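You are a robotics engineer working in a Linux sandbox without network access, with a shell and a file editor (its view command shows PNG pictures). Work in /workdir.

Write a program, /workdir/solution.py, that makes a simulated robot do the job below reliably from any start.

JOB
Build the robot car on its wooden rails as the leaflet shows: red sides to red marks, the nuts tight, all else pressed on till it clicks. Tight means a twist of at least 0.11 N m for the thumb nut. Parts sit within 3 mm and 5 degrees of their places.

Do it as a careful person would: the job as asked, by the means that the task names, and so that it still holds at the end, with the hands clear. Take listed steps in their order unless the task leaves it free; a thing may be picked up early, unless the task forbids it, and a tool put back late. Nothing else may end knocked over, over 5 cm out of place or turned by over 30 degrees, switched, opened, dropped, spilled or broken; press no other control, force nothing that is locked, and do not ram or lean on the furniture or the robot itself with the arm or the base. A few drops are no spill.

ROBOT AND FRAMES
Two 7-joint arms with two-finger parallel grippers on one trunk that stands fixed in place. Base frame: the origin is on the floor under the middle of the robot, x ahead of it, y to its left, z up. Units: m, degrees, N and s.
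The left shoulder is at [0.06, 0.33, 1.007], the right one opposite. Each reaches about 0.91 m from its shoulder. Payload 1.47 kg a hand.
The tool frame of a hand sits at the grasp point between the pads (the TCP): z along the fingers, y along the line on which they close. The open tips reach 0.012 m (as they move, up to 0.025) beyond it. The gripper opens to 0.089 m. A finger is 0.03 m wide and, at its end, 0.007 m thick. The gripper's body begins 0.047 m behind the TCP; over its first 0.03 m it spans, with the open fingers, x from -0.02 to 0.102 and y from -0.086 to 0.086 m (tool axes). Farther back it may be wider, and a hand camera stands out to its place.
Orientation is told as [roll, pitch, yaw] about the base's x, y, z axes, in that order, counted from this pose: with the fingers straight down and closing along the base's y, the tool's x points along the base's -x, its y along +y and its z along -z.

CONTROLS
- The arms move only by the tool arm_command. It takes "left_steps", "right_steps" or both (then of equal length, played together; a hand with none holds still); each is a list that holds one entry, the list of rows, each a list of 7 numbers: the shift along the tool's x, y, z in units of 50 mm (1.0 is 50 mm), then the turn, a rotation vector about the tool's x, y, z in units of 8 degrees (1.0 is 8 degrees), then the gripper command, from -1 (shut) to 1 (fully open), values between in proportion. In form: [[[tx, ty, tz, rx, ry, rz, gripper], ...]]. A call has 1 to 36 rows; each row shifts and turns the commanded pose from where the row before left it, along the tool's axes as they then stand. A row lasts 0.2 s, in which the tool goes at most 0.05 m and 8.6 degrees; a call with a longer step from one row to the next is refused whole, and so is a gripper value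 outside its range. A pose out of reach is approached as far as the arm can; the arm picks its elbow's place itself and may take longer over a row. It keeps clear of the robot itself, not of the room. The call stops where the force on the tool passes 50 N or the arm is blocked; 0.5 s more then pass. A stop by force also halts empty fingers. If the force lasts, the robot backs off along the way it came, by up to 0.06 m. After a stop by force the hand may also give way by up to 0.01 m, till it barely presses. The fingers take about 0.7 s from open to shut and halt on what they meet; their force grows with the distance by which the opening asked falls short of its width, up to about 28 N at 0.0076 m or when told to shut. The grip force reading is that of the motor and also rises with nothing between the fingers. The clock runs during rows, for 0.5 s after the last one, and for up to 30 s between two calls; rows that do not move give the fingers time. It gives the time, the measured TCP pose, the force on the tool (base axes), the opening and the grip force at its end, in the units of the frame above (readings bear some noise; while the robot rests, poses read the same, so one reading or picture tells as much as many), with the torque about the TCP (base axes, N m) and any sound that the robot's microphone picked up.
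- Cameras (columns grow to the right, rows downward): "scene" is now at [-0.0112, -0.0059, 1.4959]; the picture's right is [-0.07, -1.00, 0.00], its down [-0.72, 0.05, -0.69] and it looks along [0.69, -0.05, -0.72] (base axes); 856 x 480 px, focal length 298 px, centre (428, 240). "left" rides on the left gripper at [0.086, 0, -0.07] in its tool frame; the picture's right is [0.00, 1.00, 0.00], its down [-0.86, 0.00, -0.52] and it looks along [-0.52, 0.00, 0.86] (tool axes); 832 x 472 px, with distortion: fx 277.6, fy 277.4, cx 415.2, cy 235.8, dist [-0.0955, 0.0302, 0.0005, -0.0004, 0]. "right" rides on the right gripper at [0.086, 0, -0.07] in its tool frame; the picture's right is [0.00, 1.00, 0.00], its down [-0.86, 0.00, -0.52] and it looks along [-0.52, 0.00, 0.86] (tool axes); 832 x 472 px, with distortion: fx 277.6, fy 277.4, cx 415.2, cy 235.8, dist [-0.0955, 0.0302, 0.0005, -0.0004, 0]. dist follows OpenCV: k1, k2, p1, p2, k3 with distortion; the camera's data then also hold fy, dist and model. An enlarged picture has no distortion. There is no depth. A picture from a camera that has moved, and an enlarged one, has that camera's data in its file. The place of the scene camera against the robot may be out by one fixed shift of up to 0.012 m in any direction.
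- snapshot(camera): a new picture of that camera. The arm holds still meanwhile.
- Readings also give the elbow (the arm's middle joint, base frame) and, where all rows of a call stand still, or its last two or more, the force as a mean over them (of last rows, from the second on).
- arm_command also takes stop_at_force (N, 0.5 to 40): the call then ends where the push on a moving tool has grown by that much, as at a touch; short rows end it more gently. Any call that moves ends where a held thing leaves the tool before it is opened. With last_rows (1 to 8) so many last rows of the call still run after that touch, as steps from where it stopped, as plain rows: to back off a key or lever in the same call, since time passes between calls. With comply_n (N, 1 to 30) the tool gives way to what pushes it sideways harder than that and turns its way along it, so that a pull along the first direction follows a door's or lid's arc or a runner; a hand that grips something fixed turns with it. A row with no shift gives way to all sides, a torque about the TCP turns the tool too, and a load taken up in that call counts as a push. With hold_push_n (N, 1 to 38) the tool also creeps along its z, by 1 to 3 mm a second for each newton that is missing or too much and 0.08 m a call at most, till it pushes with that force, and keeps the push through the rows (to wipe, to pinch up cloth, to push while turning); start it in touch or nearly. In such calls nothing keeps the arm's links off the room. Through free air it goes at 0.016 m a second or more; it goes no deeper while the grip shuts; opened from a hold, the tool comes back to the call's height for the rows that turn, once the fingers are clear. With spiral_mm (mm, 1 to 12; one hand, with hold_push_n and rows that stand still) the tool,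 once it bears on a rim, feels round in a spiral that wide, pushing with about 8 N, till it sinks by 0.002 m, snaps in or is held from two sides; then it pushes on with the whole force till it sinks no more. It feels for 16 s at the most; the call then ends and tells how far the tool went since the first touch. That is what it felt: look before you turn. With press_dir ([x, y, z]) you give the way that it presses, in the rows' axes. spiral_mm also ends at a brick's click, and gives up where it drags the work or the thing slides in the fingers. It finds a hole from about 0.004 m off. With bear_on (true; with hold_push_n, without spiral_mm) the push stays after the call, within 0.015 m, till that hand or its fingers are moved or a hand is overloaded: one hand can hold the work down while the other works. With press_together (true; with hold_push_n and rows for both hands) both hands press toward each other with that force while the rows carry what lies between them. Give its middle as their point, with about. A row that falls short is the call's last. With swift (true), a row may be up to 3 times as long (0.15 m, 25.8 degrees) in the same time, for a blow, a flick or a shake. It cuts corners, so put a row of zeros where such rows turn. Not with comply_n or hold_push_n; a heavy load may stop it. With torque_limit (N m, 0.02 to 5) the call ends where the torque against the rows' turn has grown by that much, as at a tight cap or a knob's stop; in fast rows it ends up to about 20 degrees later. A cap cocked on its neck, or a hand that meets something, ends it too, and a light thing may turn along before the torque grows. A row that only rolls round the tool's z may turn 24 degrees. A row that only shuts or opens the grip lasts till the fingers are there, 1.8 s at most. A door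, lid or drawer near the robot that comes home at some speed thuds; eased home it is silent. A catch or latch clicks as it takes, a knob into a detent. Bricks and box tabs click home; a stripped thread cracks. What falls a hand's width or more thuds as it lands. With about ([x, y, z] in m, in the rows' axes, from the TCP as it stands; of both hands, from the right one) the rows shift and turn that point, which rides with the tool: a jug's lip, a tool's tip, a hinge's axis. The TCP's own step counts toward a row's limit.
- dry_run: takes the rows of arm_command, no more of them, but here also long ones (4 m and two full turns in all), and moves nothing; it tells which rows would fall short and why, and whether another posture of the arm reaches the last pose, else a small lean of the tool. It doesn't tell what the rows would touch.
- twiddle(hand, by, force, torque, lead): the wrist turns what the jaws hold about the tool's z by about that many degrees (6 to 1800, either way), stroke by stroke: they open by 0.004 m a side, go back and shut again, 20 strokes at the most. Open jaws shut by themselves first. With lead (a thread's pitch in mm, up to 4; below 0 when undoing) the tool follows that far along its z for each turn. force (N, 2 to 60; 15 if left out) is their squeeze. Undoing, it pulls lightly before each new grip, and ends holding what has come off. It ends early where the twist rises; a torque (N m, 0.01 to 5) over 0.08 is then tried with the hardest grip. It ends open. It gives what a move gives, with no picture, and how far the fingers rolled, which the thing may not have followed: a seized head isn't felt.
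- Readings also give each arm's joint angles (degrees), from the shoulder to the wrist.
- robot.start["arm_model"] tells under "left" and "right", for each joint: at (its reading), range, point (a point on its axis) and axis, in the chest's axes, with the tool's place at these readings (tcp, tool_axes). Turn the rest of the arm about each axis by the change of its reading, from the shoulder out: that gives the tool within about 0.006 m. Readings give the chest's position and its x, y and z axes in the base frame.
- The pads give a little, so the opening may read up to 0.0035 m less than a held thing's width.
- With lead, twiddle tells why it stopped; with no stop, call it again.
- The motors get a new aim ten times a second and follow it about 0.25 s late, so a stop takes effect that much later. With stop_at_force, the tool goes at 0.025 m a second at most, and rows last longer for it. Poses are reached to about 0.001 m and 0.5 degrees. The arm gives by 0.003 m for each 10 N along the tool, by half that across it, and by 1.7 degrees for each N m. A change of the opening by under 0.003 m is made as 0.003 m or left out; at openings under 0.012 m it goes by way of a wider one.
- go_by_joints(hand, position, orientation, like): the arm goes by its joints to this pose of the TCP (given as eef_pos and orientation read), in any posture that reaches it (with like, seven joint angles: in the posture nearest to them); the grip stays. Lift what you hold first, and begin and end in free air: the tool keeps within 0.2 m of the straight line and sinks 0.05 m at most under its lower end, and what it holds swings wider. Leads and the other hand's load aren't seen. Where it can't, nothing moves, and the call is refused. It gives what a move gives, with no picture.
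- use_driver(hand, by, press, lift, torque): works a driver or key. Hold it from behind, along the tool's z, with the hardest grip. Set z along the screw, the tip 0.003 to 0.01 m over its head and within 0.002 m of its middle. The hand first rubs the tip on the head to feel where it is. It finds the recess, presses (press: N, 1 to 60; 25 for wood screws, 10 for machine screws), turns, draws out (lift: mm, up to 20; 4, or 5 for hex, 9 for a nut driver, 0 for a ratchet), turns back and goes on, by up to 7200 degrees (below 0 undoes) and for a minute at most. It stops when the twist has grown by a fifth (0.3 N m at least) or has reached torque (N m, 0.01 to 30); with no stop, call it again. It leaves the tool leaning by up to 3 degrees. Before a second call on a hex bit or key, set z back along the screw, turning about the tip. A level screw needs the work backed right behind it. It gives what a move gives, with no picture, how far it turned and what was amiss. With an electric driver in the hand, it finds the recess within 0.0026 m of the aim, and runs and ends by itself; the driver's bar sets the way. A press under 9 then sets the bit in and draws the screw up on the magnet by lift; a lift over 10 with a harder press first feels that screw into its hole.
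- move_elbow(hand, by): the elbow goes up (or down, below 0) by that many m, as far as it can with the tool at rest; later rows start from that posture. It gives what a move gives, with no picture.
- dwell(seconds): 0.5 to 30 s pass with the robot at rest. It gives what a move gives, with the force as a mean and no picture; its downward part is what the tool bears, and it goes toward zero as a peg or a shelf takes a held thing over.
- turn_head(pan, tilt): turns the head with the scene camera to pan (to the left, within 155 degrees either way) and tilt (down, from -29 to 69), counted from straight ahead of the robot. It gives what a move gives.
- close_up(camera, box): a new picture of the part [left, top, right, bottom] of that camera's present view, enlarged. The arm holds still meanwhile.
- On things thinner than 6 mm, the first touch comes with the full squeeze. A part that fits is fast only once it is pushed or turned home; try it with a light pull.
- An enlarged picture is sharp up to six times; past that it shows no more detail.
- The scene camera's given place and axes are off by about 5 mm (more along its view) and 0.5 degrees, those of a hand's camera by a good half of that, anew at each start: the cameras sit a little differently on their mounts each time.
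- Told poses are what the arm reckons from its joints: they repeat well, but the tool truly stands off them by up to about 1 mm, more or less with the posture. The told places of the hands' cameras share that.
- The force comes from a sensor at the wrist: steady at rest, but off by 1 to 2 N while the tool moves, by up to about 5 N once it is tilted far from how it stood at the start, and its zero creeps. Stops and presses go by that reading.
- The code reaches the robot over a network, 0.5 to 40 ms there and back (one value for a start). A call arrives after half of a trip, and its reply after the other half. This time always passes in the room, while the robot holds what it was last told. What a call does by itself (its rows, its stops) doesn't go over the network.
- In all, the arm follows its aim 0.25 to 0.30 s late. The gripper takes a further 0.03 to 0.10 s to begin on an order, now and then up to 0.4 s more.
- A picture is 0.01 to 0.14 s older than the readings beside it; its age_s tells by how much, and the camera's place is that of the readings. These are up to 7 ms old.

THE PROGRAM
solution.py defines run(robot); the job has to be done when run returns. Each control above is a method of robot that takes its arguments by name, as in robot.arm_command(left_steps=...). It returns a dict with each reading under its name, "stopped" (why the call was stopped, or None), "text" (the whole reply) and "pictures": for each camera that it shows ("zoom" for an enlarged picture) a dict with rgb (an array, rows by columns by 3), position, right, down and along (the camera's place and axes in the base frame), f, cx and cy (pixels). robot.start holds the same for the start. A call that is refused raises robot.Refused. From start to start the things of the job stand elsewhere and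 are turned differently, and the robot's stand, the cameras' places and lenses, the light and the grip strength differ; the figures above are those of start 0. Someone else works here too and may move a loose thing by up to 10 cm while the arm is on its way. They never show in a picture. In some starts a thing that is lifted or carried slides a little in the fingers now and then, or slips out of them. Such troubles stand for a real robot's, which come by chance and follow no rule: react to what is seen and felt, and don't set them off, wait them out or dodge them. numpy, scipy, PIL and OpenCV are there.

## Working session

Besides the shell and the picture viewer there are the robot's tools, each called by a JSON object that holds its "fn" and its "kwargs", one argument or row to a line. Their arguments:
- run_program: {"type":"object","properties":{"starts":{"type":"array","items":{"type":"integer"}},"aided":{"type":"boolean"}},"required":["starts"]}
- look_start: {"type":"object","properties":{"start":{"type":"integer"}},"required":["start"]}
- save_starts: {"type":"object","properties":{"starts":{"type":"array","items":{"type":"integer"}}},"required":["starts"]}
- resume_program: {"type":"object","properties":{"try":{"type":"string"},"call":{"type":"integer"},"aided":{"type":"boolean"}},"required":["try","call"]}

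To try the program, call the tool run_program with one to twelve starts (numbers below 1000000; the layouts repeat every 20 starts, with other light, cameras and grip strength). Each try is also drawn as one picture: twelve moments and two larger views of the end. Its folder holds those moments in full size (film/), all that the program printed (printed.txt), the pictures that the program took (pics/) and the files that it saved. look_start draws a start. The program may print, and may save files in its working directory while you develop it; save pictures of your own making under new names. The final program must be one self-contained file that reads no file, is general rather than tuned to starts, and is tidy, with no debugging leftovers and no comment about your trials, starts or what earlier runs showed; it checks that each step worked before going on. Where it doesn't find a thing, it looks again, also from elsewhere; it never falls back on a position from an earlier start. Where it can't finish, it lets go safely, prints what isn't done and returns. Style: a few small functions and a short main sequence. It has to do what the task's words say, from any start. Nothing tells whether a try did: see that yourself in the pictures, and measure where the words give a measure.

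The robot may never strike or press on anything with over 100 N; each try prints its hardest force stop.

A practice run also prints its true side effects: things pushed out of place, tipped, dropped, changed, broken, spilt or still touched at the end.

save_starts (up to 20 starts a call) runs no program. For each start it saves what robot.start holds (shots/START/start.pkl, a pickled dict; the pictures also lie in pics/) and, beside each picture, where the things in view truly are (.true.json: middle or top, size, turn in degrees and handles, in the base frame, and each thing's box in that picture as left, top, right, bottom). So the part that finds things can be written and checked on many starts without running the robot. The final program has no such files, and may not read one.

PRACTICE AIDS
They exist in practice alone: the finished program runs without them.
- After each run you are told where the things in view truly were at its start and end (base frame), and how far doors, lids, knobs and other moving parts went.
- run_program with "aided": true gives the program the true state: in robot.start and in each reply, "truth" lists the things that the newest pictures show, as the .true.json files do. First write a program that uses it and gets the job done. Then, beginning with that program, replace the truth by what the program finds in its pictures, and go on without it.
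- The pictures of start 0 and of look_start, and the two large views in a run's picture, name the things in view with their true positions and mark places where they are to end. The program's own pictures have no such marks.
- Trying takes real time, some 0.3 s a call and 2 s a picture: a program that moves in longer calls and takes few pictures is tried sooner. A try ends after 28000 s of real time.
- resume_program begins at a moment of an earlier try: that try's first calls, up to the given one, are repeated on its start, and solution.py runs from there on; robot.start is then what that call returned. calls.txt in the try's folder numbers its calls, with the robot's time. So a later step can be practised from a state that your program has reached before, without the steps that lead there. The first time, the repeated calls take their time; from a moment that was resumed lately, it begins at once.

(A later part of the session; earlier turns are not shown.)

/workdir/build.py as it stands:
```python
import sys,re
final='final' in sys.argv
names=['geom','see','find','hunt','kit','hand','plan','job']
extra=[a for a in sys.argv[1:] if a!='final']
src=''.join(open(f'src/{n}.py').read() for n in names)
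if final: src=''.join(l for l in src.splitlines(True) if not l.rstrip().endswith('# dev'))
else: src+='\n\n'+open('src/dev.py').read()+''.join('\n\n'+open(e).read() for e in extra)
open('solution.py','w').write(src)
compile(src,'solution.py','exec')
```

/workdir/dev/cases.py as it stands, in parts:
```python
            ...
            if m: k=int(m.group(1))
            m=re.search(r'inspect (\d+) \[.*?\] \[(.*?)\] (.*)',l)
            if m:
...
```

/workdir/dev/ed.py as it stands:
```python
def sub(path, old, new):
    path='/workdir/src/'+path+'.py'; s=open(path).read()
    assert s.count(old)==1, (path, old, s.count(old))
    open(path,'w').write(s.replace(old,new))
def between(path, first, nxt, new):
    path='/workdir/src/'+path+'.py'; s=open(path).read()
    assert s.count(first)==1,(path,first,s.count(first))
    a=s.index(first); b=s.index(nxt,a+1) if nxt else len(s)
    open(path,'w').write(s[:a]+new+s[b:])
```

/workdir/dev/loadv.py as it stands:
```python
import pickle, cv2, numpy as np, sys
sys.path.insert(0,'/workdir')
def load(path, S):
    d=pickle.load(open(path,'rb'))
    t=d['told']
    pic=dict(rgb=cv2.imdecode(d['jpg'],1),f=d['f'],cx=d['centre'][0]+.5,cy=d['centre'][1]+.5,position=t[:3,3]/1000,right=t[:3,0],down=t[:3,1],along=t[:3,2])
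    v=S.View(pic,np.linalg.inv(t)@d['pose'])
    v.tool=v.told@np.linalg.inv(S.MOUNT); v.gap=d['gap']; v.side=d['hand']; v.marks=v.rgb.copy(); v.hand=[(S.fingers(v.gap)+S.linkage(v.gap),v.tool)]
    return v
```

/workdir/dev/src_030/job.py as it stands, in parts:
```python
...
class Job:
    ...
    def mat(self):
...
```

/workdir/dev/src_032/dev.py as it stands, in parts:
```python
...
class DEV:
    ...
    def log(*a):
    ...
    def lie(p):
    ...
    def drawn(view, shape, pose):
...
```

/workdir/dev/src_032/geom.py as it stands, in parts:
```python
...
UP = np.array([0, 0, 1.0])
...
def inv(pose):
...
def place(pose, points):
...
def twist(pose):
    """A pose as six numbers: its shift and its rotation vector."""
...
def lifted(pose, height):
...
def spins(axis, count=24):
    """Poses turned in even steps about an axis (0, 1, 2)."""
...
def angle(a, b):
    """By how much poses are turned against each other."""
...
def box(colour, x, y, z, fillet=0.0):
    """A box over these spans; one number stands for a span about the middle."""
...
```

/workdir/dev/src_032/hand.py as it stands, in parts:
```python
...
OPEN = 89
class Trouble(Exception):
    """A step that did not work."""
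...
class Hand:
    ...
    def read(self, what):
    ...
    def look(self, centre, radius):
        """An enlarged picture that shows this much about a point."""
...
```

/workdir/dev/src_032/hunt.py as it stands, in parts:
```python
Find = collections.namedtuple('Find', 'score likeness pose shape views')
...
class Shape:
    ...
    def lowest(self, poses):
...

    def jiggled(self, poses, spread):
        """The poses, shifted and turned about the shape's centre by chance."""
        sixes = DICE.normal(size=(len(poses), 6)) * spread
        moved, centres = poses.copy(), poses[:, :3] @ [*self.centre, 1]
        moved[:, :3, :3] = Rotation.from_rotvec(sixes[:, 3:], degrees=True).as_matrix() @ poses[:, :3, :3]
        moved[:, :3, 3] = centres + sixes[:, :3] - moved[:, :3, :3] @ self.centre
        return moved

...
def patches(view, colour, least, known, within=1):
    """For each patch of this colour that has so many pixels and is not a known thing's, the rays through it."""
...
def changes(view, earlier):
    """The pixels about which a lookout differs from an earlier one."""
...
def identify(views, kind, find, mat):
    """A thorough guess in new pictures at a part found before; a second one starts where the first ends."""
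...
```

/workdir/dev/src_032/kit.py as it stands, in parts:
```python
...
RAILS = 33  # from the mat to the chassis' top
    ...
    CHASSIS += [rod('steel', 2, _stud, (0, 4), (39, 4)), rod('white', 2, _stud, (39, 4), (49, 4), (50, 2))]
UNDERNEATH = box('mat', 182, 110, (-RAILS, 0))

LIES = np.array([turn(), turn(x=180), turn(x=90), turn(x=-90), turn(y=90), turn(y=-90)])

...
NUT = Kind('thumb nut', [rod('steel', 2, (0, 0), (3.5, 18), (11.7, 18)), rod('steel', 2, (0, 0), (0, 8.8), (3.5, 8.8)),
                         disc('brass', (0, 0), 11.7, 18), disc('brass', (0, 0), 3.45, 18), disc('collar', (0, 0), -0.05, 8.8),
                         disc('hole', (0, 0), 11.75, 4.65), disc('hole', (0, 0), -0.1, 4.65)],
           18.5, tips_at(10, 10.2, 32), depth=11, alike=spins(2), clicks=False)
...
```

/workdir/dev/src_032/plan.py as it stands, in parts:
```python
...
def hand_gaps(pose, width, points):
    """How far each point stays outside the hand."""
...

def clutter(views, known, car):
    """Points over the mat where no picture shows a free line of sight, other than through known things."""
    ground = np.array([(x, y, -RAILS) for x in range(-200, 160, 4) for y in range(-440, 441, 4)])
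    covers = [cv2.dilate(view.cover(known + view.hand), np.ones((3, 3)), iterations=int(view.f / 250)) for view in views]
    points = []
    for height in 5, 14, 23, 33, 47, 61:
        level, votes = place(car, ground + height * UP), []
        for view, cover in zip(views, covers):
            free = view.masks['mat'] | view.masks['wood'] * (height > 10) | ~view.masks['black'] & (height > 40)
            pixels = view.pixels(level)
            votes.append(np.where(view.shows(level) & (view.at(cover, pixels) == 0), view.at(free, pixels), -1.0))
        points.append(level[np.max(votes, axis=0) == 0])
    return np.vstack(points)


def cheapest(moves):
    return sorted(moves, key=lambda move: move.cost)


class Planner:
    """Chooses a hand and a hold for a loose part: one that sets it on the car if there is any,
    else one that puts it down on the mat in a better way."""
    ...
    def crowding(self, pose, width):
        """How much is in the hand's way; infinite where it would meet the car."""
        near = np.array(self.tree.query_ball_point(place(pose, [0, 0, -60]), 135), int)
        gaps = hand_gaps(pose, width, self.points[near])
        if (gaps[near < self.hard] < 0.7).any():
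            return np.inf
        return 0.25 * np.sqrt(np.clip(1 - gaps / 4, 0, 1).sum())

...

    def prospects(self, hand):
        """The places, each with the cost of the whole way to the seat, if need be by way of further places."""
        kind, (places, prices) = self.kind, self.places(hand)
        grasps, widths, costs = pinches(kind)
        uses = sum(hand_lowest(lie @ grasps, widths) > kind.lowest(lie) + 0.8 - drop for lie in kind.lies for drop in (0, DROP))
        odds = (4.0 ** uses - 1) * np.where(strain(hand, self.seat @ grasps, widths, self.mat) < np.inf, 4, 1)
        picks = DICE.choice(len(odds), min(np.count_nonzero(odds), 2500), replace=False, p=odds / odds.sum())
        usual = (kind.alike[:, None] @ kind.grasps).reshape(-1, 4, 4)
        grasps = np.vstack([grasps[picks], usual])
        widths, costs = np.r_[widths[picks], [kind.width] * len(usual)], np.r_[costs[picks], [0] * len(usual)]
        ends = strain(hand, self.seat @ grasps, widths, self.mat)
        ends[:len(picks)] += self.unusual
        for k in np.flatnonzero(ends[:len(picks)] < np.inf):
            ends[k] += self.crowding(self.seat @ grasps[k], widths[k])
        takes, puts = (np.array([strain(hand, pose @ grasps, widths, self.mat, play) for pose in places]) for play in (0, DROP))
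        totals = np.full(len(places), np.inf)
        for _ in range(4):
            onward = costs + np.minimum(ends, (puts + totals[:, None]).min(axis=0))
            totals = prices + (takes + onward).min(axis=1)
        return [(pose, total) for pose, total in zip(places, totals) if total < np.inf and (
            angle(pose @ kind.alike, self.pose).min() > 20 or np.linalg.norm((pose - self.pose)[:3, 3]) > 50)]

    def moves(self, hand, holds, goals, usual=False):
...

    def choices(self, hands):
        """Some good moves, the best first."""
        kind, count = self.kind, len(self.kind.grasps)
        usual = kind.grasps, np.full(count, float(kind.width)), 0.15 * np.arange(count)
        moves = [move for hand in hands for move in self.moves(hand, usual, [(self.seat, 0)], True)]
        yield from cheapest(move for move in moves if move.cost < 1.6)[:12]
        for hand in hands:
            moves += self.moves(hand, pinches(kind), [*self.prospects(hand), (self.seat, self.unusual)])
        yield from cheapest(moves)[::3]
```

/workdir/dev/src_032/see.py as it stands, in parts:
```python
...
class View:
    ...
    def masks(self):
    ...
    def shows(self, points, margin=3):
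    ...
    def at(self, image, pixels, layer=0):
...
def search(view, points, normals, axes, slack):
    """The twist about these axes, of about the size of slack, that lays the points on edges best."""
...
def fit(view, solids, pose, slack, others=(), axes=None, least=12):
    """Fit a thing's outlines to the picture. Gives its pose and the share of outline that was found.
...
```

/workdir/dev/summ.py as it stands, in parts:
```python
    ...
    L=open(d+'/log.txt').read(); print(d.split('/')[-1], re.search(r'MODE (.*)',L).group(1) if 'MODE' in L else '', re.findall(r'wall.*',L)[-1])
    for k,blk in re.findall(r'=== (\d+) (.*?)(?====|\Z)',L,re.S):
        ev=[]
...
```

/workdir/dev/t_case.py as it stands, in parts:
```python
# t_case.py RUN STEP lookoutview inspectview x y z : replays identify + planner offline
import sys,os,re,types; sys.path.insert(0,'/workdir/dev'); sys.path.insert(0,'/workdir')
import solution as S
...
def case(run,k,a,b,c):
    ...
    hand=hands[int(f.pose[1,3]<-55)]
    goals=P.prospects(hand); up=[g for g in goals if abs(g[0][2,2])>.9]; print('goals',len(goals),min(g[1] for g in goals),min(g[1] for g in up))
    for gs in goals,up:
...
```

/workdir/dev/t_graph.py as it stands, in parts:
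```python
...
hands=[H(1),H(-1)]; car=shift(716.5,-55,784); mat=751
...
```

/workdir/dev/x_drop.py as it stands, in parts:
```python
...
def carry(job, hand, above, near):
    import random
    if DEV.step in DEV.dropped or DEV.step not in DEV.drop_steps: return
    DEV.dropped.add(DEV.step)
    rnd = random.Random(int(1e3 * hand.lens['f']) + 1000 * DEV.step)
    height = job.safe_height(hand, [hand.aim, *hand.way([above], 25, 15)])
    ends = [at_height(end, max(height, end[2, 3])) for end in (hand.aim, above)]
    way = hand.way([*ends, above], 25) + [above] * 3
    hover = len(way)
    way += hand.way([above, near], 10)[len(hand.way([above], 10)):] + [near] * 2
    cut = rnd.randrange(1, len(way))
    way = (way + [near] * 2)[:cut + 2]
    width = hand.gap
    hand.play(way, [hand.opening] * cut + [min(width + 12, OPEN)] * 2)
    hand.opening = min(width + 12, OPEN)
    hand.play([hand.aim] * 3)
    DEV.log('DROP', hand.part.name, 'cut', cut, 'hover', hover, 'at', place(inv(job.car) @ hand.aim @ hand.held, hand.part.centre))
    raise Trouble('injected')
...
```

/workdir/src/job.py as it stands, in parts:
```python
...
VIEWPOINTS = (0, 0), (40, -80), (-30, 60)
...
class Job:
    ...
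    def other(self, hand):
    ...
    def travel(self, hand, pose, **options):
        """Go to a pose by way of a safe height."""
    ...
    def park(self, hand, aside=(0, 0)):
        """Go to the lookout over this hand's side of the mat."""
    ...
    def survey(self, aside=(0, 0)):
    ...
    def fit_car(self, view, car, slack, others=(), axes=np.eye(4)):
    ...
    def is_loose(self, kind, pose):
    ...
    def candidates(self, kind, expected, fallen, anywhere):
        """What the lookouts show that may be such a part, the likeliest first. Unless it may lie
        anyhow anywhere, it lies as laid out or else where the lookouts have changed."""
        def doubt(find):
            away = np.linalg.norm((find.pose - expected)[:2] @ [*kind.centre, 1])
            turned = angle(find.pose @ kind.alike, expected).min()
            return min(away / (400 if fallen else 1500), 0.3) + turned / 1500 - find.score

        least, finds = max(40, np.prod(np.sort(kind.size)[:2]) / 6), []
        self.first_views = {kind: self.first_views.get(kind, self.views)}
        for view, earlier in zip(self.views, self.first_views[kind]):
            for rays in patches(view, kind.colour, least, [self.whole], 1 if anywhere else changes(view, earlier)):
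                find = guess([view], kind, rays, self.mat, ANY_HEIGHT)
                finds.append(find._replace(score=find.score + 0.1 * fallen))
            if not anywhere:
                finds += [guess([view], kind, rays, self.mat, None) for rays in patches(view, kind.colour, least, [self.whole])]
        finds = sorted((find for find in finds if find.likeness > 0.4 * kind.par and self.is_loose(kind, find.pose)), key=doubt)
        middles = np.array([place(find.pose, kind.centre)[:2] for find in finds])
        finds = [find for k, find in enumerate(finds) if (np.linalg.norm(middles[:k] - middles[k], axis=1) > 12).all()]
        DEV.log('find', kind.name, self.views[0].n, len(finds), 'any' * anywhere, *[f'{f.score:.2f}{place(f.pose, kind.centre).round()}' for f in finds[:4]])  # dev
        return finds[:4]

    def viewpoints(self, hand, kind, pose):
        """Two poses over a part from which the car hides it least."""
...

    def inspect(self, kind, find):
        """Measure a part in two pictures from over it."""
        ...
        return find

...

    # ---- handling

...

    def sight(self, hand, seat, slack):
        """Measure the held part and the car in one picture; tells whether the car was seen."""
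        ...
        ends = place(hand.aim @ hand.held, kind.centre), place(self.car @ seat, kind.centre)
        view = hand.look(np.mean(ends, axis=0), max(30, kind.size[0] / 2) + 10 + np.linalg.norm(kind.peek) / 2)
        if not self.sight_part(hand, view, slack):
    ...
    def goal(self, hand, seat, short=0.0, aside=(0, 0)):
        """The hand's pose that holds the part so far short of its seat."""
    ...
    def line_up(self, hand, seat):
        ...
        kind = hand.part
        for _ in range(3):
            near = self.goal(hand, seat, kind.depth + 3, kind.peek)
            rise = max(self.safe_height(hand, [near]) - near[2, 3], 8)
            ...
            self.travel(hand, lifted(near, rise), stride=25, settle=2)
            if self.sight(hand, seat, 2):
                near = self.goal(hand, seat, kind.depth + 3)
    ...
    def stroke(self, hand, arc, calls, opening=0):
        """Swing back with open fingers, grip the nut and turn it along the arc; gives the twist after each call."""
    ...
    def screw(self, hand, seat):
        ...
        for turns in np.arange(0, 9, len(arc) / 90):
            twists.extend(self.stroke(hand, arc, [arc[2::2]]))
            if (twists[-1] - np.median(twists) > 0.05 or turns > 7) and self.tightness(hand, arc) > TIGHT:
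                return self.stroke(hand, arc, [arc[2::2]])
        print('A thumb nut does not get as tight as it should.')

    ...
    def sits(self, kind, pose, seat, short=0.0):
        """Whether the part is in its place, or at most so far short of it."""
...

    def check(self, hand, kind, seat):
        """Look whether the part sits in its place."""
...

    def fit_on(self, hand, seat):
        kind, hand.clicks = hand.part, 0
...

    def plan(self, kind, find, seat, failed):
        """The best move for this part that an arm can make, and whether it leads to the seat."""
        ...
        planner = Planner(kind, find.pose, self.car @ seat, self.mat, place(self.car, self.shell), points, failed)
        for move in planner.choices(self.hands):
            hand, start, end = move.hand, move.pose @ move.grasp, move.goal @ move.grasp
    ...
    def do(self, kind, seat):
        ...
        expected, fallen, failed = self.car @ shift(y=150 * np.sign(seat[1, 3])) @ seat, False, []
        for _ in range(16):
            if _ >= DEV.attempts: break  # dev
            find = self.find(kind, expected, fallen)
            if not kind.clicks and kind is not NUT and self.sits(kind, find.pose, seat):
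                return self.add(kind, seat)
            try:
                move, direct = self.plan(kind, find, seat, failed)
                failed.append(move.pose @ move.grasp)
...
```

```bash
cd /workdir && python3 - <<'EOF'
import sys; sys.path.insert(0,'/workdir/dev')
from ed import sub, between
sub('job','''                return self.stroke(hand, arc, [arc[2::2]])
''','''                self.stroke(hand, arc, [arc[2::2]])
                return
''')
# ---- 3 a part that has fallen into its place; 4c lift to the mat; 7 thresholds
between('job','    def inspect(self','    # ---- handling','''    def pictures(self, kind, pose):
        """Two pictures from over a part."""
        middle, views = place(pose, kind.centre), []
        hand = self.hands[int(middle[1] < self.car[1, 3])]
        self.park(self.other(hand))
        hand.opening = OPEN
        for stand in self.viewpoints(hand, kind, pose):
            self.travel(hand, stand, settle=2)
            views.append(hand.look(middle, kind.size.max() / 2 + 30))
        return views

    def inspect(self, kind, find):
        views = self.pictures(kind, find.pose)
        find = identify(views, kind, find, self.mat)
        DEV.log(' inspect', views[0].n, DEV.guess, place(find.pose, kind.centre), DEV.lie(find.pose), find.likeness); [DEV.drawn(v, find.shape, find.pose) for v in views]  # dev
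        return find._replace(pose=lifted(find.pose, max(0, self.mat - find.shape.lowest(find.pose))))

    def find_in_place(self, kind, seat):
        """The part, if it has fallen into its place; a nut stays on the start of the thread."""
        views = self.pictures(kind, self.car @ seat)
        poses = [self.seen_in_place(view, kind, seat, 6 * (kind is NUT)) for view in views]
        if all(pose is not None for pose in poses):
            return Find(1, 1, poses[-1], kind, views)

    def find(self, kind, expected, fallen):
        """Look for a loose part of this kind, from ever new viewpoints and asking ever less."""
        for aside, share in zip(VIEWPOINTS, (0.76, 0.7, 0.64)):
            self.survey(aside)
            for anywhere in (False, True)[:1 + any(aside)]:
                for find in self.candidates(kind, expected, fallen, anywhere):
                    with contextlib.suppress(Trouble):
                        find = self.inspect(kind, find)
                        bonus = 0.13 * fallen * np.exp(-(kind.apart(find.pose, expected) / 45) ** 2)
                        if find.likeness > (share - bonus) * kind.par and self.is_loose(kind, find.pose):
                            return find
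        raise Trouble(f'no {kind.name} is to be seen')

''')
sub('job','''            away = np.linalg.norm((find.pose - expected)[:2] @ [*kind.centre, 1])
            turned = angle(find.pose @ kind.alike, expected).min()
            return min(away / (400 if fallen else 1500), 0.3) + turned / 1500 - find.score
''','''            away, turned = kind.apart(find.pose, expected), angle(find.pose @ kind.alike, expected).min()
            return min(away / (400 if fallen else 1500), 0.3) + turned / 1500 - find.score
''')
sub('job','score=find.score + 0.1 * fallen','score=find.score + 0.25 * fallen')
sub('hunt','''    def jiggled(''','''    def apart(self, a, b):
        """How far the shape's centre lies apart at two poses, seen from above."""
        return np.linalg.norm((a - b)[:2] @ [*self.centre, 1])

    def jiggled(''')
between('job','    def check(self','    def fit_on(self','''    def seen_in_place(self, view, kind, seat, short=0.0):
        """The part's pose, if the picture shows it in its place or at most so far short of it."""
        car, seen = self.fit_car(view, self.car, [1, 1, 0.7, 0.1, 0.1, 0.3], [(kind.solids, self.car @ seat)], seat)
        self.car = car if seen > 0.55 else self.car
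        pose, found = fit(view, kind.solids, lifted(self.car @ seat, short / 2), [0.7, 0.7, 1.5 + short / 6, 1, 1, 1],
                          [*view.hand, self.whole])
        DEV.log('  check', view.n, twist(inv(self.car @ seat) @ pose), found, 'car', twist(car), seen)  # dev
        if found > 0.55 and self.sits(kind, pose, seat, short):
            return pose

    def check(self, hand, kind, seat):
        view = hand.look(place(self.car @ seat, kind.centre), max(45, kind.size[0] / 2 + 10))
        if self.seen_in_place(view, kind, seat) is None:
            raise Trouble(f'the {kind.name} does not sit in its place')

''')
sub('job','''            find = self.find(kind, expected, fallen)
''','''            nearby = not kind.clicks and kind.apart(expected, self.car @ seat) < 30
            find = nearby and self.find_in_place(kind, seat) or self.find(kind, expected, fallen)
''')
# ---- 4 regret
sub('job','        for _ in range(16):\n            if _ >= DEV.attempts','        for attempt in range(16):\n            if attempt >= DEV.attempts')
sub('job','self.plan(kind, find, seat, failed)','self.plan(kind, find, seat, failed, attempt)')
sub('job','def plan(self, kind, find, seat, failed):','def plan(self, kind, find, seat, failed, attempt):')
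sub('job','planner.choices(self.hands)','planner.choices(self.hands, 0.7 * attempt)')
sub('plan','''    def choices(self, hands):
        """Some good moves, the best first."""''','''    def choices(self, hands, impatience):
        """Some good moves, the best first. One that only shifts the part costs so much more as the impatience."""''')
sub('plan','self.prospects(hand), (self.seat','self.prospects(hand, impatience), (self.seat')
sub('plan','def prospects(self, hand):','def prospects(self, hand, impatience):')
sub('plan','''        return [(pose, total) for pose, total in zip(places, totals) if total < np.inf and (
            angle(pose @ kind.alike, self.pose).min() > 20 or np.linalg.norm((pose - self.pose)[:3, 3]) > 50)]
''','''        same = [angle(spins(2)[:, None] @ pose @ kind.alike, self.pose).min() < 20 for pose in places]
        return [(pose, total) for pose, total in zip(places, totals + impatience * np.array(same)) if total < np.inf and (
            angle(pose @ kind.alike, self.pose).min() > 20 or kind.apart(pose, self.pose) > 50)]
''')
# ---- 4 clutter only over the mat; 5 deep penetration
between('plan','def clutter(','def cheapest(','''def clutter(views, known, car):
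    """Points over the mat where no picture shows a free line of sight, other than through known things;
    and points on the table round the mat."""
    ground = place(car, [(x, y, -RAILS) for x in range(-200, 160, 4) for y in range(-440, 441, 4)])
    bare = np.any([view.shows(ground) & (view.at(cv2.erode(view.masks['mat'], np.ones((7, 7))), view.pixels(ground)) > 0)
                   for view in views], axis=0)
    rim = ConvexHull(ground[bare, :2]).equations
    on_mat = (ground[:, :2] @ rim[:, :2].T + rim[:, 2]).max(axis=1) < 1
    covers = [cv2.dilate(view.cover(known + view.hand), np.ones((3, 3)), iterations=int(view.f / 250)) for view in views]
    points = [ground[~on_mat] - 4 * UP]
    for height in 5, 14, 23, 33, 47, 61:
        level, votes = ground[on_mat] + height * UP, []
        for view, cover in zip(views, covers):
            free = view.masks['mat'] | view.masks['wood'] * (height > 10) | ~view.masks['black'] & (height > 40)
            pixels = view.pixels(level)
            votes.append(np.where(view.shows(level) & (view.at(cover, pixels) == 0), view.at(free, pixels), -1.0))
        points.append(level[np.max(votes, axis=0) == 0])
    return np.vstack(points)


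''')
sub('plan','return 0.25 * np.sqrt(np.clip(1 - gaps / 4, 0, 1).sum())','return 0.25 * np.sqrt(np.clip(1 - gaps / 4, 0, 1).sum()) + 0.04 * np.sum(gaps < -2)')
# ---- 9 wider picture on a retry
sub('job','def sight(self, hand, seat, slack):','def sight(self, hand, seat, slack, margin=10):')
sub('job','max(30, kind.size[0] / 2) + 10 + np.linalg','max(30, kind.size[0] / 2) + margin + np.linalg')
sub('job','''        for _ in range(3):
            near = self.goal(hand, seat, kind.depth + 3, kind.peek)''','''        for margin in 10, 50, 90:
            near = self.goal(hand, seat, kind.depth + 3, kind.peek)''')
sub('job','if self.sight(hand, seat, 2):','if self.sight(hand, seat, 2, margin):')
# ---- 6 only patches on the table near the car
sub('job','''            for rays in patches(view, kind.colour, least, [self.whole], 1 if anywhere else changes(view, earlier)):''',
'''            table = view.cover([([TABLE], self.car)])
            for rays in patches(view, kind.colour, least, [self.whole], table if anywhere else table & changes(view, earlier)):''')
sub('job','for rays in patches(view, kind.colour, least, [self.whole])]','for rays in patches(view, kind.colour, least, [self.whole], table)]')
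sub('kit',"UNDERNEATH = box('mat', 182, 110, (-RAILS, 0))\n","UNDERNEATH = box('mat', 182, 110, (-RAILS, 0))\nTABLE = box('mat', 380, 960, (-RAILS - 1, -RAILS))  # as far as the hands can work on it\n")
EOF
sed -i "s/int(1e3 \* hand.lens\['f'\]) + 1000 \* DEV.step/int(1e4 * abs(hand.correction[0, 3])) + 1000 * DEV.step/" dev/x_drop.py
sed -i "s/goals=P.prospects(hand)/goals=P.prospects(hand,0)/" dev/t_case.py
grep -n "prospects\|choices" dev/*.py; python3 build.py && time python3 dev/t_case.py 032_start47 3 77 79 621 -195 757
```

```text
dev/t_case.py:19:    goals=P.prospects(hand,0); up=[g for g in goals if abs(g[0][2,2])>.9]; print('goals',len(goals),min(g[1] for g in goals),min(g[1] for g in up))
dev/t_drops.py:18:    P=Planner(kind,r['pose'],car@seat,mat,*world(k),[]); m=next(P.choices(hands),None)
dev/t_graph.py:14:        P=Planner(kind,pose,car@seat,mat,pts,ground,[]); m=next(P.choices(hands),None)
up -x tilt 0 z@180 0.8196901223244406 low 1.2511414018197229 750.2816479288687
goals 140 1.5376761162493902 1.5376761162493902
2.67 w 31 (598,-195,774 lean 68 yaw -0 roll -0) up +z tilt 0 x@0 (637,-194,786 lean -22 yaw 0 roll 0) crowd 0.56 0.0 strain [0.09 0.19]
2.84 w 31 (597,-195,777 lean 68 yaw -0 roll -0) up +z tilt 0 x@-30 (637,-204,787 lean -22 yaw -30 roll 0) crowd 0.53 0.0 strain [0.09 0.15]
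2.91 w 31 (594,-195,776 lean 60 yaw -0 roll -0) up +z tilt 0 x@-30 (636,-203,790 lean -30 yaw -30 roll 0) crowd 0.0 0.23 strain [0.06 0.27]
2.95 w 31 (600,-195,776 lean 68 yaw -0 roll -0) up +z tilt 0 x@-30 (636,-203,784 lean -22 yaw -30 roll 0) crowd 0.76 0.09 strain [0.09 0.15]
2.67 w 31 (598,-195,774 lean 68 yaw -0 roll -0) up +z tilt 0 x@0 (637,-194,786 lean -22 yaw 0 roll 0) crowd 0.56 0.0 strain [0.09 0.19]
2.84 w 31 (597,-195,777 lean 68 yaw -0 roll -0) up +z tilt 0 x@-30 (637,-204,787 lean -22 yaw -30 roll 0) crowd 0.53 0.0 strain [0.09 0.15]
2.91 w 31 (594,-195,776 lean 60 yaw -0 roll -0) up +z tilt 0 x@-30 (636,-203,790 lean -30 yaw -30 roll 0) crowd 0.0 0.23 strain [0.06 0.27]
2.95 w 31 (600,-195,776 lean 68 yaw -0 roll -0) up +z tilt 0 x@-30 (636,-203,784 lean -22 yaw -30 roll 0) crowd 0.76 0.09 strain [0.09 0.15]
real	0m11.694s
user	0m11.665s
sys	0m0.496s
```

View /tmp/a.png

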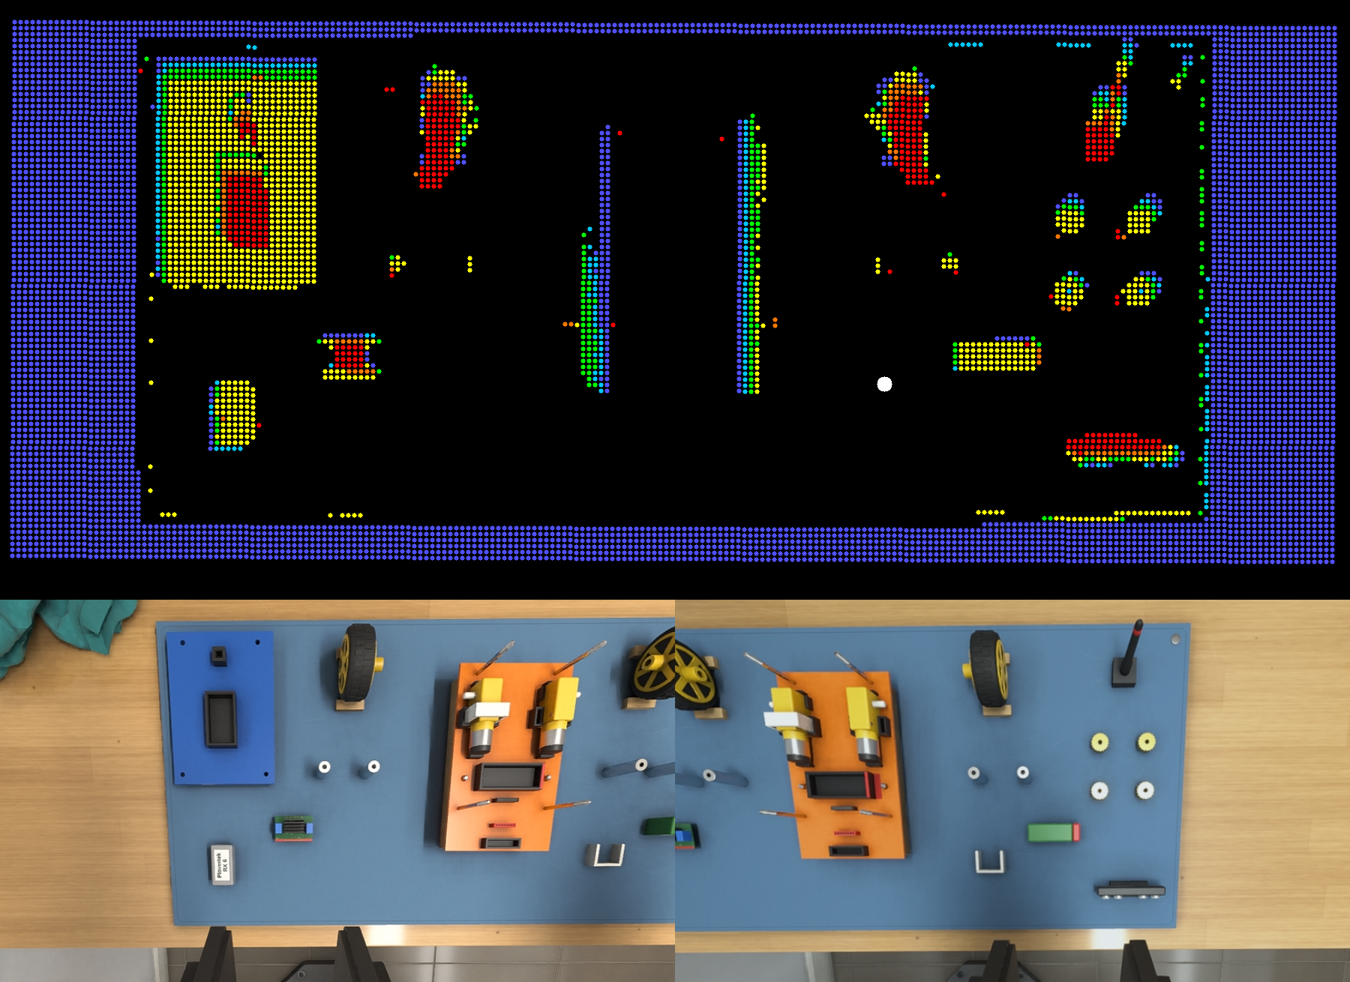

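```bash
cd /workdir && cat > dev/t_nominal.py <<'EOF'
# t_nominal.py RUN : replays the first plan of each step offline
import sys,re; sys.path.insert(0,'/workdir/dev'); sys.path.insert(0,'/workdir')
from t_case import *
run=sys.argv[1]; L=open(f'/workdir/runs/{run}/log.txt').read()
for k,blk in re.findall(r'=== (\d+) (.*?)(?====|\Z)',L,re.S):
    k=int(k)
    if ' plan ' not in blk: continue
    head=blk[:blk.index(' plan ')]
    a=int(re.findall(r'find [a-z ]+ (\d+)',head)[-1]); b,c=re.findall(r'inspect (\d+) \[.*?\] \[(.*?)\]',head)[-1]
    kind,f,P,pts,outs=case(run,k,a,int(b),list(map(float,c.split())))
    P.pose=lifted(f.pose,max(0,P.mat-f.shape.lowest(f.pose)))
    m=next(P.choices(hands,0))
    print(k,kind.name,'old',re.search(r'plan \w+ ([\d.]+)',blk).group(1),'new',round(m.cost,2),'direct' if m.goal is P.seat else 'PUT','low',round(f.shape.lowest(f.pose)-P.mat,1),flush=True)
EOF
(python3 dev/t_nominal.py 032_start50 > /tmp/n50.txt 2>&1 &); python3 dev/t_nominal.py 032_start49 > /tmp/n49.txt 2>&1; sleep 5; paste /tmp/n49.txt /tmp/n50.txt | column -t -s$'\t'
```

```text
bash: column: command not found
```

```bash
cd /workdir && paste /tmp/n49.txt /tmp/n50.txt
```

```text
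0 left motor old 0.65 new 0.81 direct low 1.5	0 left motor old 1.14 new 1.73 direct low 1.2
1 right motor old 0.69 new 0.92 direct low -0.7	1 right motor old 0.81 new 1.14 direct low 0.1
2 strap old 0.07 new 0.27 direct low 1.2	2 strap old 0.07 new 0.07 direct low 1.0
3 strap old 0.35 new 0.43 direct low 0.0	3 strap old 0.35 new 0.76 direct low 1.1
4 power pack old 0.56 new 0.76 direct low -0.4	4 power pack old 1.0 new 1.5 direct low -0.0
5 motor driver old 0.0 new 0.0 direct low 1.5	5 motor driver old 0.0 new 0.0 direct low 1.5
6 headlight bar old 0.43 new 0.55 direct low 1.0	6 headlight bar old 0.71 new 0.94 direct low 0.9
7 spacer old 0.14 new 0.14 direct low 0.3	7 spacer old 0.14 new 0.14 direct low 1.1
8 spacer old 0.0 new 0.0 direct low -0.3	8 spacer old 0.0 new 0.0 direct low -0.3
9 spacer old 0.0 new 0.01 direct low -0.2	9 spacer old 0.0 new 0.0 direct low 1.3
10 spacer old 0.01 new 0.0 direct low -0.5	10 spacer old 0.01 new 0.0 direct low -0.1
11 upper deck old 0.07 new 0.07 direct low 15.5	11 upper deck old 0.07 new 0.07 direct low 15.6
12 thumb nut old 0.18 new 0.17 direct low -0.3	12 thumb nut old 0.07 new 0.07 direct low 1.2
13 thumb nut old 0.01 new 0.01 direct low 0.1	13 thumb nut old 0.01 new 0.01 direct low 0.5
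14 thumb nut old 0.01 new 0.0 direct low 0.2	14 thumb nut old 0.33 new 0.21 direct low 1.3
15 thumb nut old 0.19 new 0.18 direct low -0.2	15 thumb nut old 0.01 new 0.01 direct low -0.4
16 receiver old 0.83 new 1.46 direct low 1.3	16 receiver old 0.83 new 1.3 direct low 0.2
17 antenna old 0.02 new 0.02 direct low -0.2	17 antenna old 0.02 new 0.02 direct low -0.7
18 left wheel old 0.88 new 0.87 direct low -0.5	18 left wheel old 0.86 new 0.86 direct low 1.3
19 right wheel old 0.81 new 0.81 direct low -0.2	19 right wheel old 1.06 new 0.96 direct low -0.4
```

```bash
cd /workdir && cat > /tmp/t.py <<'EOF'
import sys,re; sys.path.insert(0,'/workdir/dev'); sys.path.insert(0,'/workdir')
from t_case import *
run='032_start50'; L=open(f'/workdir/runs/{run}/log.txt').read()
for k,blk in re.findall(r'=== (\d+) (.*?)(?====|\Z)',L,re.S):
    k=int(k)
    if k not in (0,4,16,18): continue
    head=blk[:blk.index(' plan ')]
    a=int(re.findall(r'find [a-z ]+ (\d+)',head)[-1]); b,c=re.findall(r'inspect (\d+) \[.*?\] \[(.*?)\]',head)[-1]
    kind,f,P,pts,outs=case(run,k,a,int(b),list(map(float,c.split())))
    m=next(P.choices(hands,0)); g=hand_gaps(m.pose@m.grasp,m.width,pts)
    print(kind.name,m.cost,a,b); print(np.c_[pts[g<-2]-[*f.pose[:2,3],P.mat],g[g<-2]].round().astype(int).tolist())
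EOF
python3 /tmp/t.py
```

```text
left motor 1.7335980451607693 8 10
[[-17, -9, 23, -7], [-13, -9, 23, -7], [-9, -9, 23, -5], [-5, -9, 23, -3], [-13, -5, 33, -14], [-13, -1, 33, -14], [-9, -5, 33, -11], [-9, -1, 33, -11], [-5, -5, 33, -9], [-5, -1, 33, -9], [-1, -5, 33, -6], [-1, -1, 33, -6], [3, -5, 33, -2], [3, -1, 33, -2]]
power pack 1.6400023120156766 45 47
[[-4, -29, 23, -6], [0, -29, 23, -6], [-8, -25, 33, -9], [0, -25, 33, -13], [8, -25, 33, -8], [8, -17, 33, -8], [8, -13, 33, -8], [8, -9, 33, -8], [8, -5, 33, -8], [8, -1, 33, -8], [8, 3, 33, -8], [8, 7, 33, -8], [8, 11, 33, -8], [8, 15, 33, -8], [8, 19, 33, -8], [8, 23, 33, -8]]
receiver 1.2233279208749914 137 139
[[-14, -8, 34, -4], [-10, -8, 34, -8], [-6, -9, 34, -11], [-2, -9, 34, -13], [2, -9, 34, -13], [6, -9, 34, -9], [10, -9, 34, -6]]
left wheel 0.9722420080187214 150 152
[]
```

```bash
cd /workdir && python3 - <<'EOF'
import sys; sys.path.insert(0,'/workdir/dev')
from ed import sub, between
sub('plan','''        level, votes = ground[on_mat] + height * UP, []
''','''        level, votes = ground[on_mat] + height * UP, 0
''')
sub('plan','''            votes.append(np.where(view.shows(level) & (view.at(cover, pixels) == 0), view.at(free, pixels), -1.0))
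        points.append(level[np.max(votes, axis=0) == 0])
''','''            votes += view.shows(level) * np.select([view.at(cover, pixels) > 0, view.at(free, pixels) > 0], [-0.6, -9], 1)
        points.append(level[votes > 0])
''')
sub('plan','''    """Points over the mat where no picture shows a free line of sight, other than through known things;
    and points on the table round the mat."""''','''    """Points on the table round the mat, and those over the mat through which no picture shows a free line
    of sight, unless most pictures show a known thing there."""''')
EOF
python3 build.py; (python3 dev/t_nominal.py 032_start50 > /tmp/n50.txt 2>&1 &); python3 dev/t_nominal.py 032_start49 > /tmp/n49.txt 2>&1; sleep 8; paste /tmp/n49.txt /tmp/n50.txt; cat dev/bench.py
```

```text
0 left motor old 0.65 new 0.71 direct low 1.5	0 left motor old 1.14 new 0.92 direct low 1.2
1 right motor old 0.69 new 0.0 direct low -0.7	1 right motor old 0.81 new 0.06 direct low 0.5
2 strap old 0.07 new 0.07 direct low 1.2	2 strap old 0.07 new 0.07 direct low 1.4
3 strap old 0.35 new 0.0 direct low 0.0	3 strap old 0.35 new 0.0 direct low 1.4
4 power pack old 0.56 new 0.0 direct low -0.4	4 power pack old 1.0 new 0.43 direct low 0.3
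5 motor driver old 0.0 new 0.0 direct low 1.5	5 motor driver old 0.0 new 0.0 direct low 1.3
6 headlight bar old 0.43 new 0.0 direct low 1.0	6 headlight bar old 0.71 new 0.0 direct low 1.5
7 spacer old 0.14 new 0.14 direct low 0.3	7 spacer old 0.14 new 0.14 direct low 1.3
8 spacer old 0.0 new 0.0 direct low -0.3	8 spacer old 0.0 new 0.0 direct low -0.4
9 spacer old 0.0 new 0.01 direct low -0.2	9 spacer old 0.0 new 0.01 direct low 1.0
10 spacer old 0.01 new 0.0 direct low -0.5	10 spacer old 0.01 new 0.01 direct low -0.1
11 upper deck old 0.07 new 0.07 direct low 15.5	11 upper deck old 0.07 new 0.07 direct low 15.8
12 thumb nut old 0.18 new 0.08 direct low -0.3	12 thumb nut old 0.07 new 0.07 direct low 1.5
13 thumb nut old 0.01 new 0.01 direct low 0.1	13 thumb nut old 0.01 new 0.01 direct low 0.5
14 thumb nut old 0.01 new 0.0 direct low 0.2	14 thumb nut old 0.33 new 0.01 direct low 0.9
15 thumb nut old 0.19 new 0.01 direct low -0.2	15 thumb nut old 0.01 new 0.01 direct low -0.0
16 receiver old 0.83 new 0.49 direct low 1.3	16 receiver old 0.83 new 0.54 direct low 0.4
17 antenna old 0.02 new 0.02 direct low -0.2	17 antenna old 0.02 new 0.02 direct low -0.9
18 left wheel old 0.88 new 0.87 direct low -0.5	18 left wheel old 0.86 new 0.86 direct low 1.1
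19 right wheel old 0.81 new 0.81 direct low -0.2	19 right wheel old 1.06 new 0.96 direct low -0.6
import sys,os; os.environ['OMP_NUM_THREADS']=os.environ['OPENBLAS_NUM_THREADS']='1'; sys.path.insert(0,'/workdir/dev')
from cases import *
from multiprocessing import Pool
cv2.setNumThreads(1)
def err(kind,p,ref):
    pts=kind.hull[::max(1,len(kind.hull)//40)]
    al=kind.alike
    if len(al)>=24:
        ax=1 if kind.back[2]==0 else 2; fine=np.array([turn(*np.eye(3)[ax]*a) for a in range(0,15,3)]); al=(al[:,None]@fine).reshape(-1,4,4)
    return min(np.linalg.norm(place(p@a,pts)-place(ref,pts),axis=1).max() for a in al)
def one(name):
    c=C[name]; kind=STEPS[c['k']][0]; views=views_of(c); t=time.time(); ref=c['ref']
    centre=place(ref,kind.centre); eye=np.array([680,-55+230*np.sign(centre[1]+55),1120.]); rng=np.random.default_rng()
    mid=centre+rng.normal(0,2,3)+unit(centre-eye)*rng.normal(0,10)
    import types; _,sc,p,sh,_=identify(views,kind,Find(0,0,shift(*mid-kind.centre),kind,[types.SimpleNamespace(pose=shift(*eye))]),c['mat']); DEV.guess1=''
    e=err(kind,p,ref)
    return f"{'BAD' if e>3 else '   '} {name:13s} {kind.name:13s} {sc:.2f} err {e:.1f} {DEV.guess1} {DEV.guess} {DEV.lie(p)} | {DEV.lie(ref)} t {time.time()-t:.0f}",e,sc
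C=loadcases()
if __name__=='__main__':
    names=[n for n in C if not sys.argv[1:] or any(re.search(a,n+' '+STEPS[C[n]['k']][0].name) for a in sys.argv[1:])]
    names.sort(key=lambda n:C[n]['k'])
    with Pool(2) as P_: R=P_.map(one,names,chunksize=6)
    for l,e,sc in R:
        if e>2 or sc<.68 or len(R)<10: print(l)
    print(len(R),'bad',sum(e>3 for _,e,_ in R))
```

```bash
cd /workdir && python3 dev/summ.py 032 | head -90; cat dev/cases.py | head -40
```

```text
032_start44 drop:range(0,20,2) wall 1921 cpu 537 MB 572
   0 DROP[36 40 75 ] put
   2 DROP[-129 204 76]
   4 DROP[ -63 -215 78]
   6 DROP[-121 -231 76] put put put
   8 DROP[ 81 -38 82] noway
   10 DROP[-27 -90 82] put put put put put put put put FAILED
   12 DROP[ -22 -265 70]
   14 DROP[ 16 -218 70]
   16 DROP[ 5 0 64]
   18 DROP[56 77 48]
032_start45 full wall 3765 cpu 482 MB 566
   13 loose nogo put nogo put nogo put nogo put nogo put nogo put nogo put nogo put nogo put nogo put nogo put nogo put nogo put nogo put nogo put FAILED
032_start46 drop:range(1,20,2) wall 2784 cpu 975 MB 579
   1 moved DROP[ 2 -65 74] put
   3 DROP[-11 -86 76]
   5 DROP[-55 47 76] put noclick put
   7 DROP[81 38 70] noway noway noway
   9 DROP[-47 45 76] SLIP SLIP
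   11 DROP[-53 0 70]
   13 DROP[ 81 -38 69]
   15 way way way way SLIP put put moved moved FAILED
   17 DROP[ 87 -196 106 ] put noplace put noplace put noplace
   19 DROP[ 57 -77 11 ]
032_start47 drop:range(0,20,2) wall 2151 cpu 636 MB 579
   0 DROP[36 40 75 ] put way put
   2 DROP[-131 205 76]
   3 SLIP put put put SLIP put put put put FAILED
   4 DROP[ -65 -214 76] put SLIP put put
   6 DROP[-120 -231 75]
   8 DROP[ 81 -38 81]
   10 DROP[-46 -45 82]
   12 DROP[ -21 -265 69]
   14 DROP[ 17 -217 69]
   16 DROP[ 5 -0 64] put
   18 DROP[57 77 48]
032_start48 drop:range(1,20,2) wall 3875 cpu 1067 MB 584
   1 DROP[ -55 -102 75]
   3 DROP[-11 -86 76] put put put notin put put put put FAILED
   5 DROP[-55 47 77 ] put
   7 DROP[81 38 70] noway noway noway noway
   9 DROP[-47 45 76] SLIP
   10 moved put put put
   11 DROP[-53 -0 70]
   13 DROP[ 81 -38 64] nogo put nogo put nogo put nogo put nogo put nogo put nogo put nogo put FAILED
   15 DROP[-47 -45 58] put
   17 DROP[ 87 -195 106] put noway noplace put noplace put noplace put noplace put noplace put noplace put FAILED
   19 DROP[ 57 -77 11 ]
032_start49 full wall 2533 cpu 243 MB 546
   12 SLIP
032_start50 full wall 2606 cpu 237 MB 535
   0 moved
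# builds dev/cases.pkl: name -> dict(d, views, kind step, centre, mat, ref)
import sys,re,os; sys.path.insert(0,'/workdir/dev')
from t_hunt import *
P='/workdir/dev/cases.pkl'
def loadcases(): return pickle.load(open(P,'rb')) if os.path.exists(P) else {}
def views_of(c): return [load(f"{c['d']}/v{n:03d}.pkl",S) for n in c['views']]
def heavy(c,tries=3):
    kind=STEPS[c['k']][0]; views=views_of(c); best=[]
    rays=np.array([(views[0].pose[:3,3],c['centre']+m) for m in DICE.normal(0,3,(200,3))])
    for turns in [chance_turns(4000) for _ in range(tries)]+[chance_turns(500,[l]) for l in LIES]:
        low=c['centre'][2]-kind.size.max()*.6, c['centre'][2]-kind.size.min()*.3
        best.append(kind.hunt(views,rays,turns,(max(c['mat']-2,low[0]),max(c['mat']+1,low[1])),[4,4,4,20,20,20]))
    return max(best,key=lambda b:b[0])
if __name__=='__main__':
    C=loadcases()
    for f in sorted(glob.glob('/workdir/runs/025*/drop*.pkl')):
        r=pickle.load(open(f,'rb')); d=f.rsplit('/',1)[0]
        if len(r['close'])<2 or r['k']>15: continue
        C.setdefault('25_'+d.split('start')[1]+':'+str(r['k']),dict(d=d,views=r['close'],k=r['k'],centre=r['centre'],mat=r['car'][2,3]-33))
    for pre in sys.argv[1:]:
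      for d in glob.glob(f'/workdir/runs/{pre}*'):
        for l in open(d+'/log.txt'):
            m=re.search(r'=== (\d+)',l)
            if m: k=int(m.group(1))
            m=re.search(r'inspect (\d+) \[.*?\] \[(.*?)\] (.*)',l)
            if m:
                n=int(m.group(1)); c=np.array(m.group(2).split(),float)
                if k==18 and n>182 and '029_start4' in d: continue
                C.setdefault(f"{d.split('/')[-1][1:3]}_{d.split('start')[1]}:{k}:{n}",dict(d=d,views=[n,n+1],k=k,centre=c,mat=751.))
    ims=[]
    for name,c in C.items():
        if 'ref' in c: continue
        kind=STEPS[c['k']][0]; sc,c['ref']=heavy(c); v=views_of(c)[0]; kind.likeness(v,c['ref'][None],.74)
        print(f"{name:14s} {kind.name:13s} {sc:.2f} col {DEV.parts[0][0]:.2f} edge {DEV.parts[1][0]:.2f} w {DEV.parts[2][0]:.2f}",DEV.lie(c['ref']),f"low {kind.lowest(c['ref'])-c['mat']:.0f}")
        if name.startswith('25') or abs(c['ref'][2,2]-1)>.02: ims.append(draw(v,kind,c['ref'],f"{name} {sc:.2f} {DEV.lie(c['ref'])}"))
    pickle.dump(C,open(P,'wb'))
    if ims: mont(ims)
```

```bash
cd /workdir && python3 dev/bench.py 'nut|spacer'
```

```text
    25_11:7       spacer        0.65 err 0.2  [0.73, 0.71, 0.65] up +z tilt 0 x@-41 | up +z tilt 0 x@0 t 5
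    25_17:7       spacer        0.66 err 0.3  [0.74, 0.72, 0.64] up +z tilt 0 x@-38 | up +z tilt 0 x@0 t 3
    29_4:7:68     spacer        0.67 err 0.5  [0.72, 0.73, 0.65] up -z tilt 0 x@59 | up +z tilt 0 x@0 t 3
BAD 25_11:8       spacer        0.60 err 49.2  [0.68, 0.54, 0.5] up +z tilt 0 x@2 | up -x tilt 1 z@-104 t 2
    25_16:8       spacer        0.64 err 0.2  [0.72, 0.71, 0.63] up +z tilt 0 x@133 | up +z tilt 0 x@0 t 2
BAD 25_8:8        spacer        0.59 err 5.8  [0.46, 0.47, 0.59] up -z tilt 9 x@-179 | up +z tilt 0 x@0 t 2
    29_4:8:76     spacer        0.65 err 0.1  [0.73, 0.73, 0.65] up +z tilt 0 x@114 | up +z tilt 0 x@0 t 5
    25_12:9       spacer        0.68 err 0.3  [0.73, 0.74, 0.67] up -z tilt 0 x@-178 | up +z tilt 0 x@0 t 3
    25_17:9       spacer        0.67 err 0.2  [0.75, 0.72, 0.66] up +z tilt 0 x@-49 | up +z tilt 0 x@0 t 3
    29_4:9:84     spacer        0.65 err 0.3  [0.72, 0.73, 0.65] up +z tilt 0 x@-15 | up +z tilt 0 x@0 t 3
    25_16:10      spacer        0.60 err 0.6  [0.17, 0.66, 0.6] up -x tilt 0 z@-7 | up -y tilt 0 z@172 t 2
    25_12:15      thumb nut     0.65 err 0.3  [0.73, 0.71, 0.67] up +z tilt 0 x@141 | up +z tilt 0 x@0 t 3
21 bad 2
```

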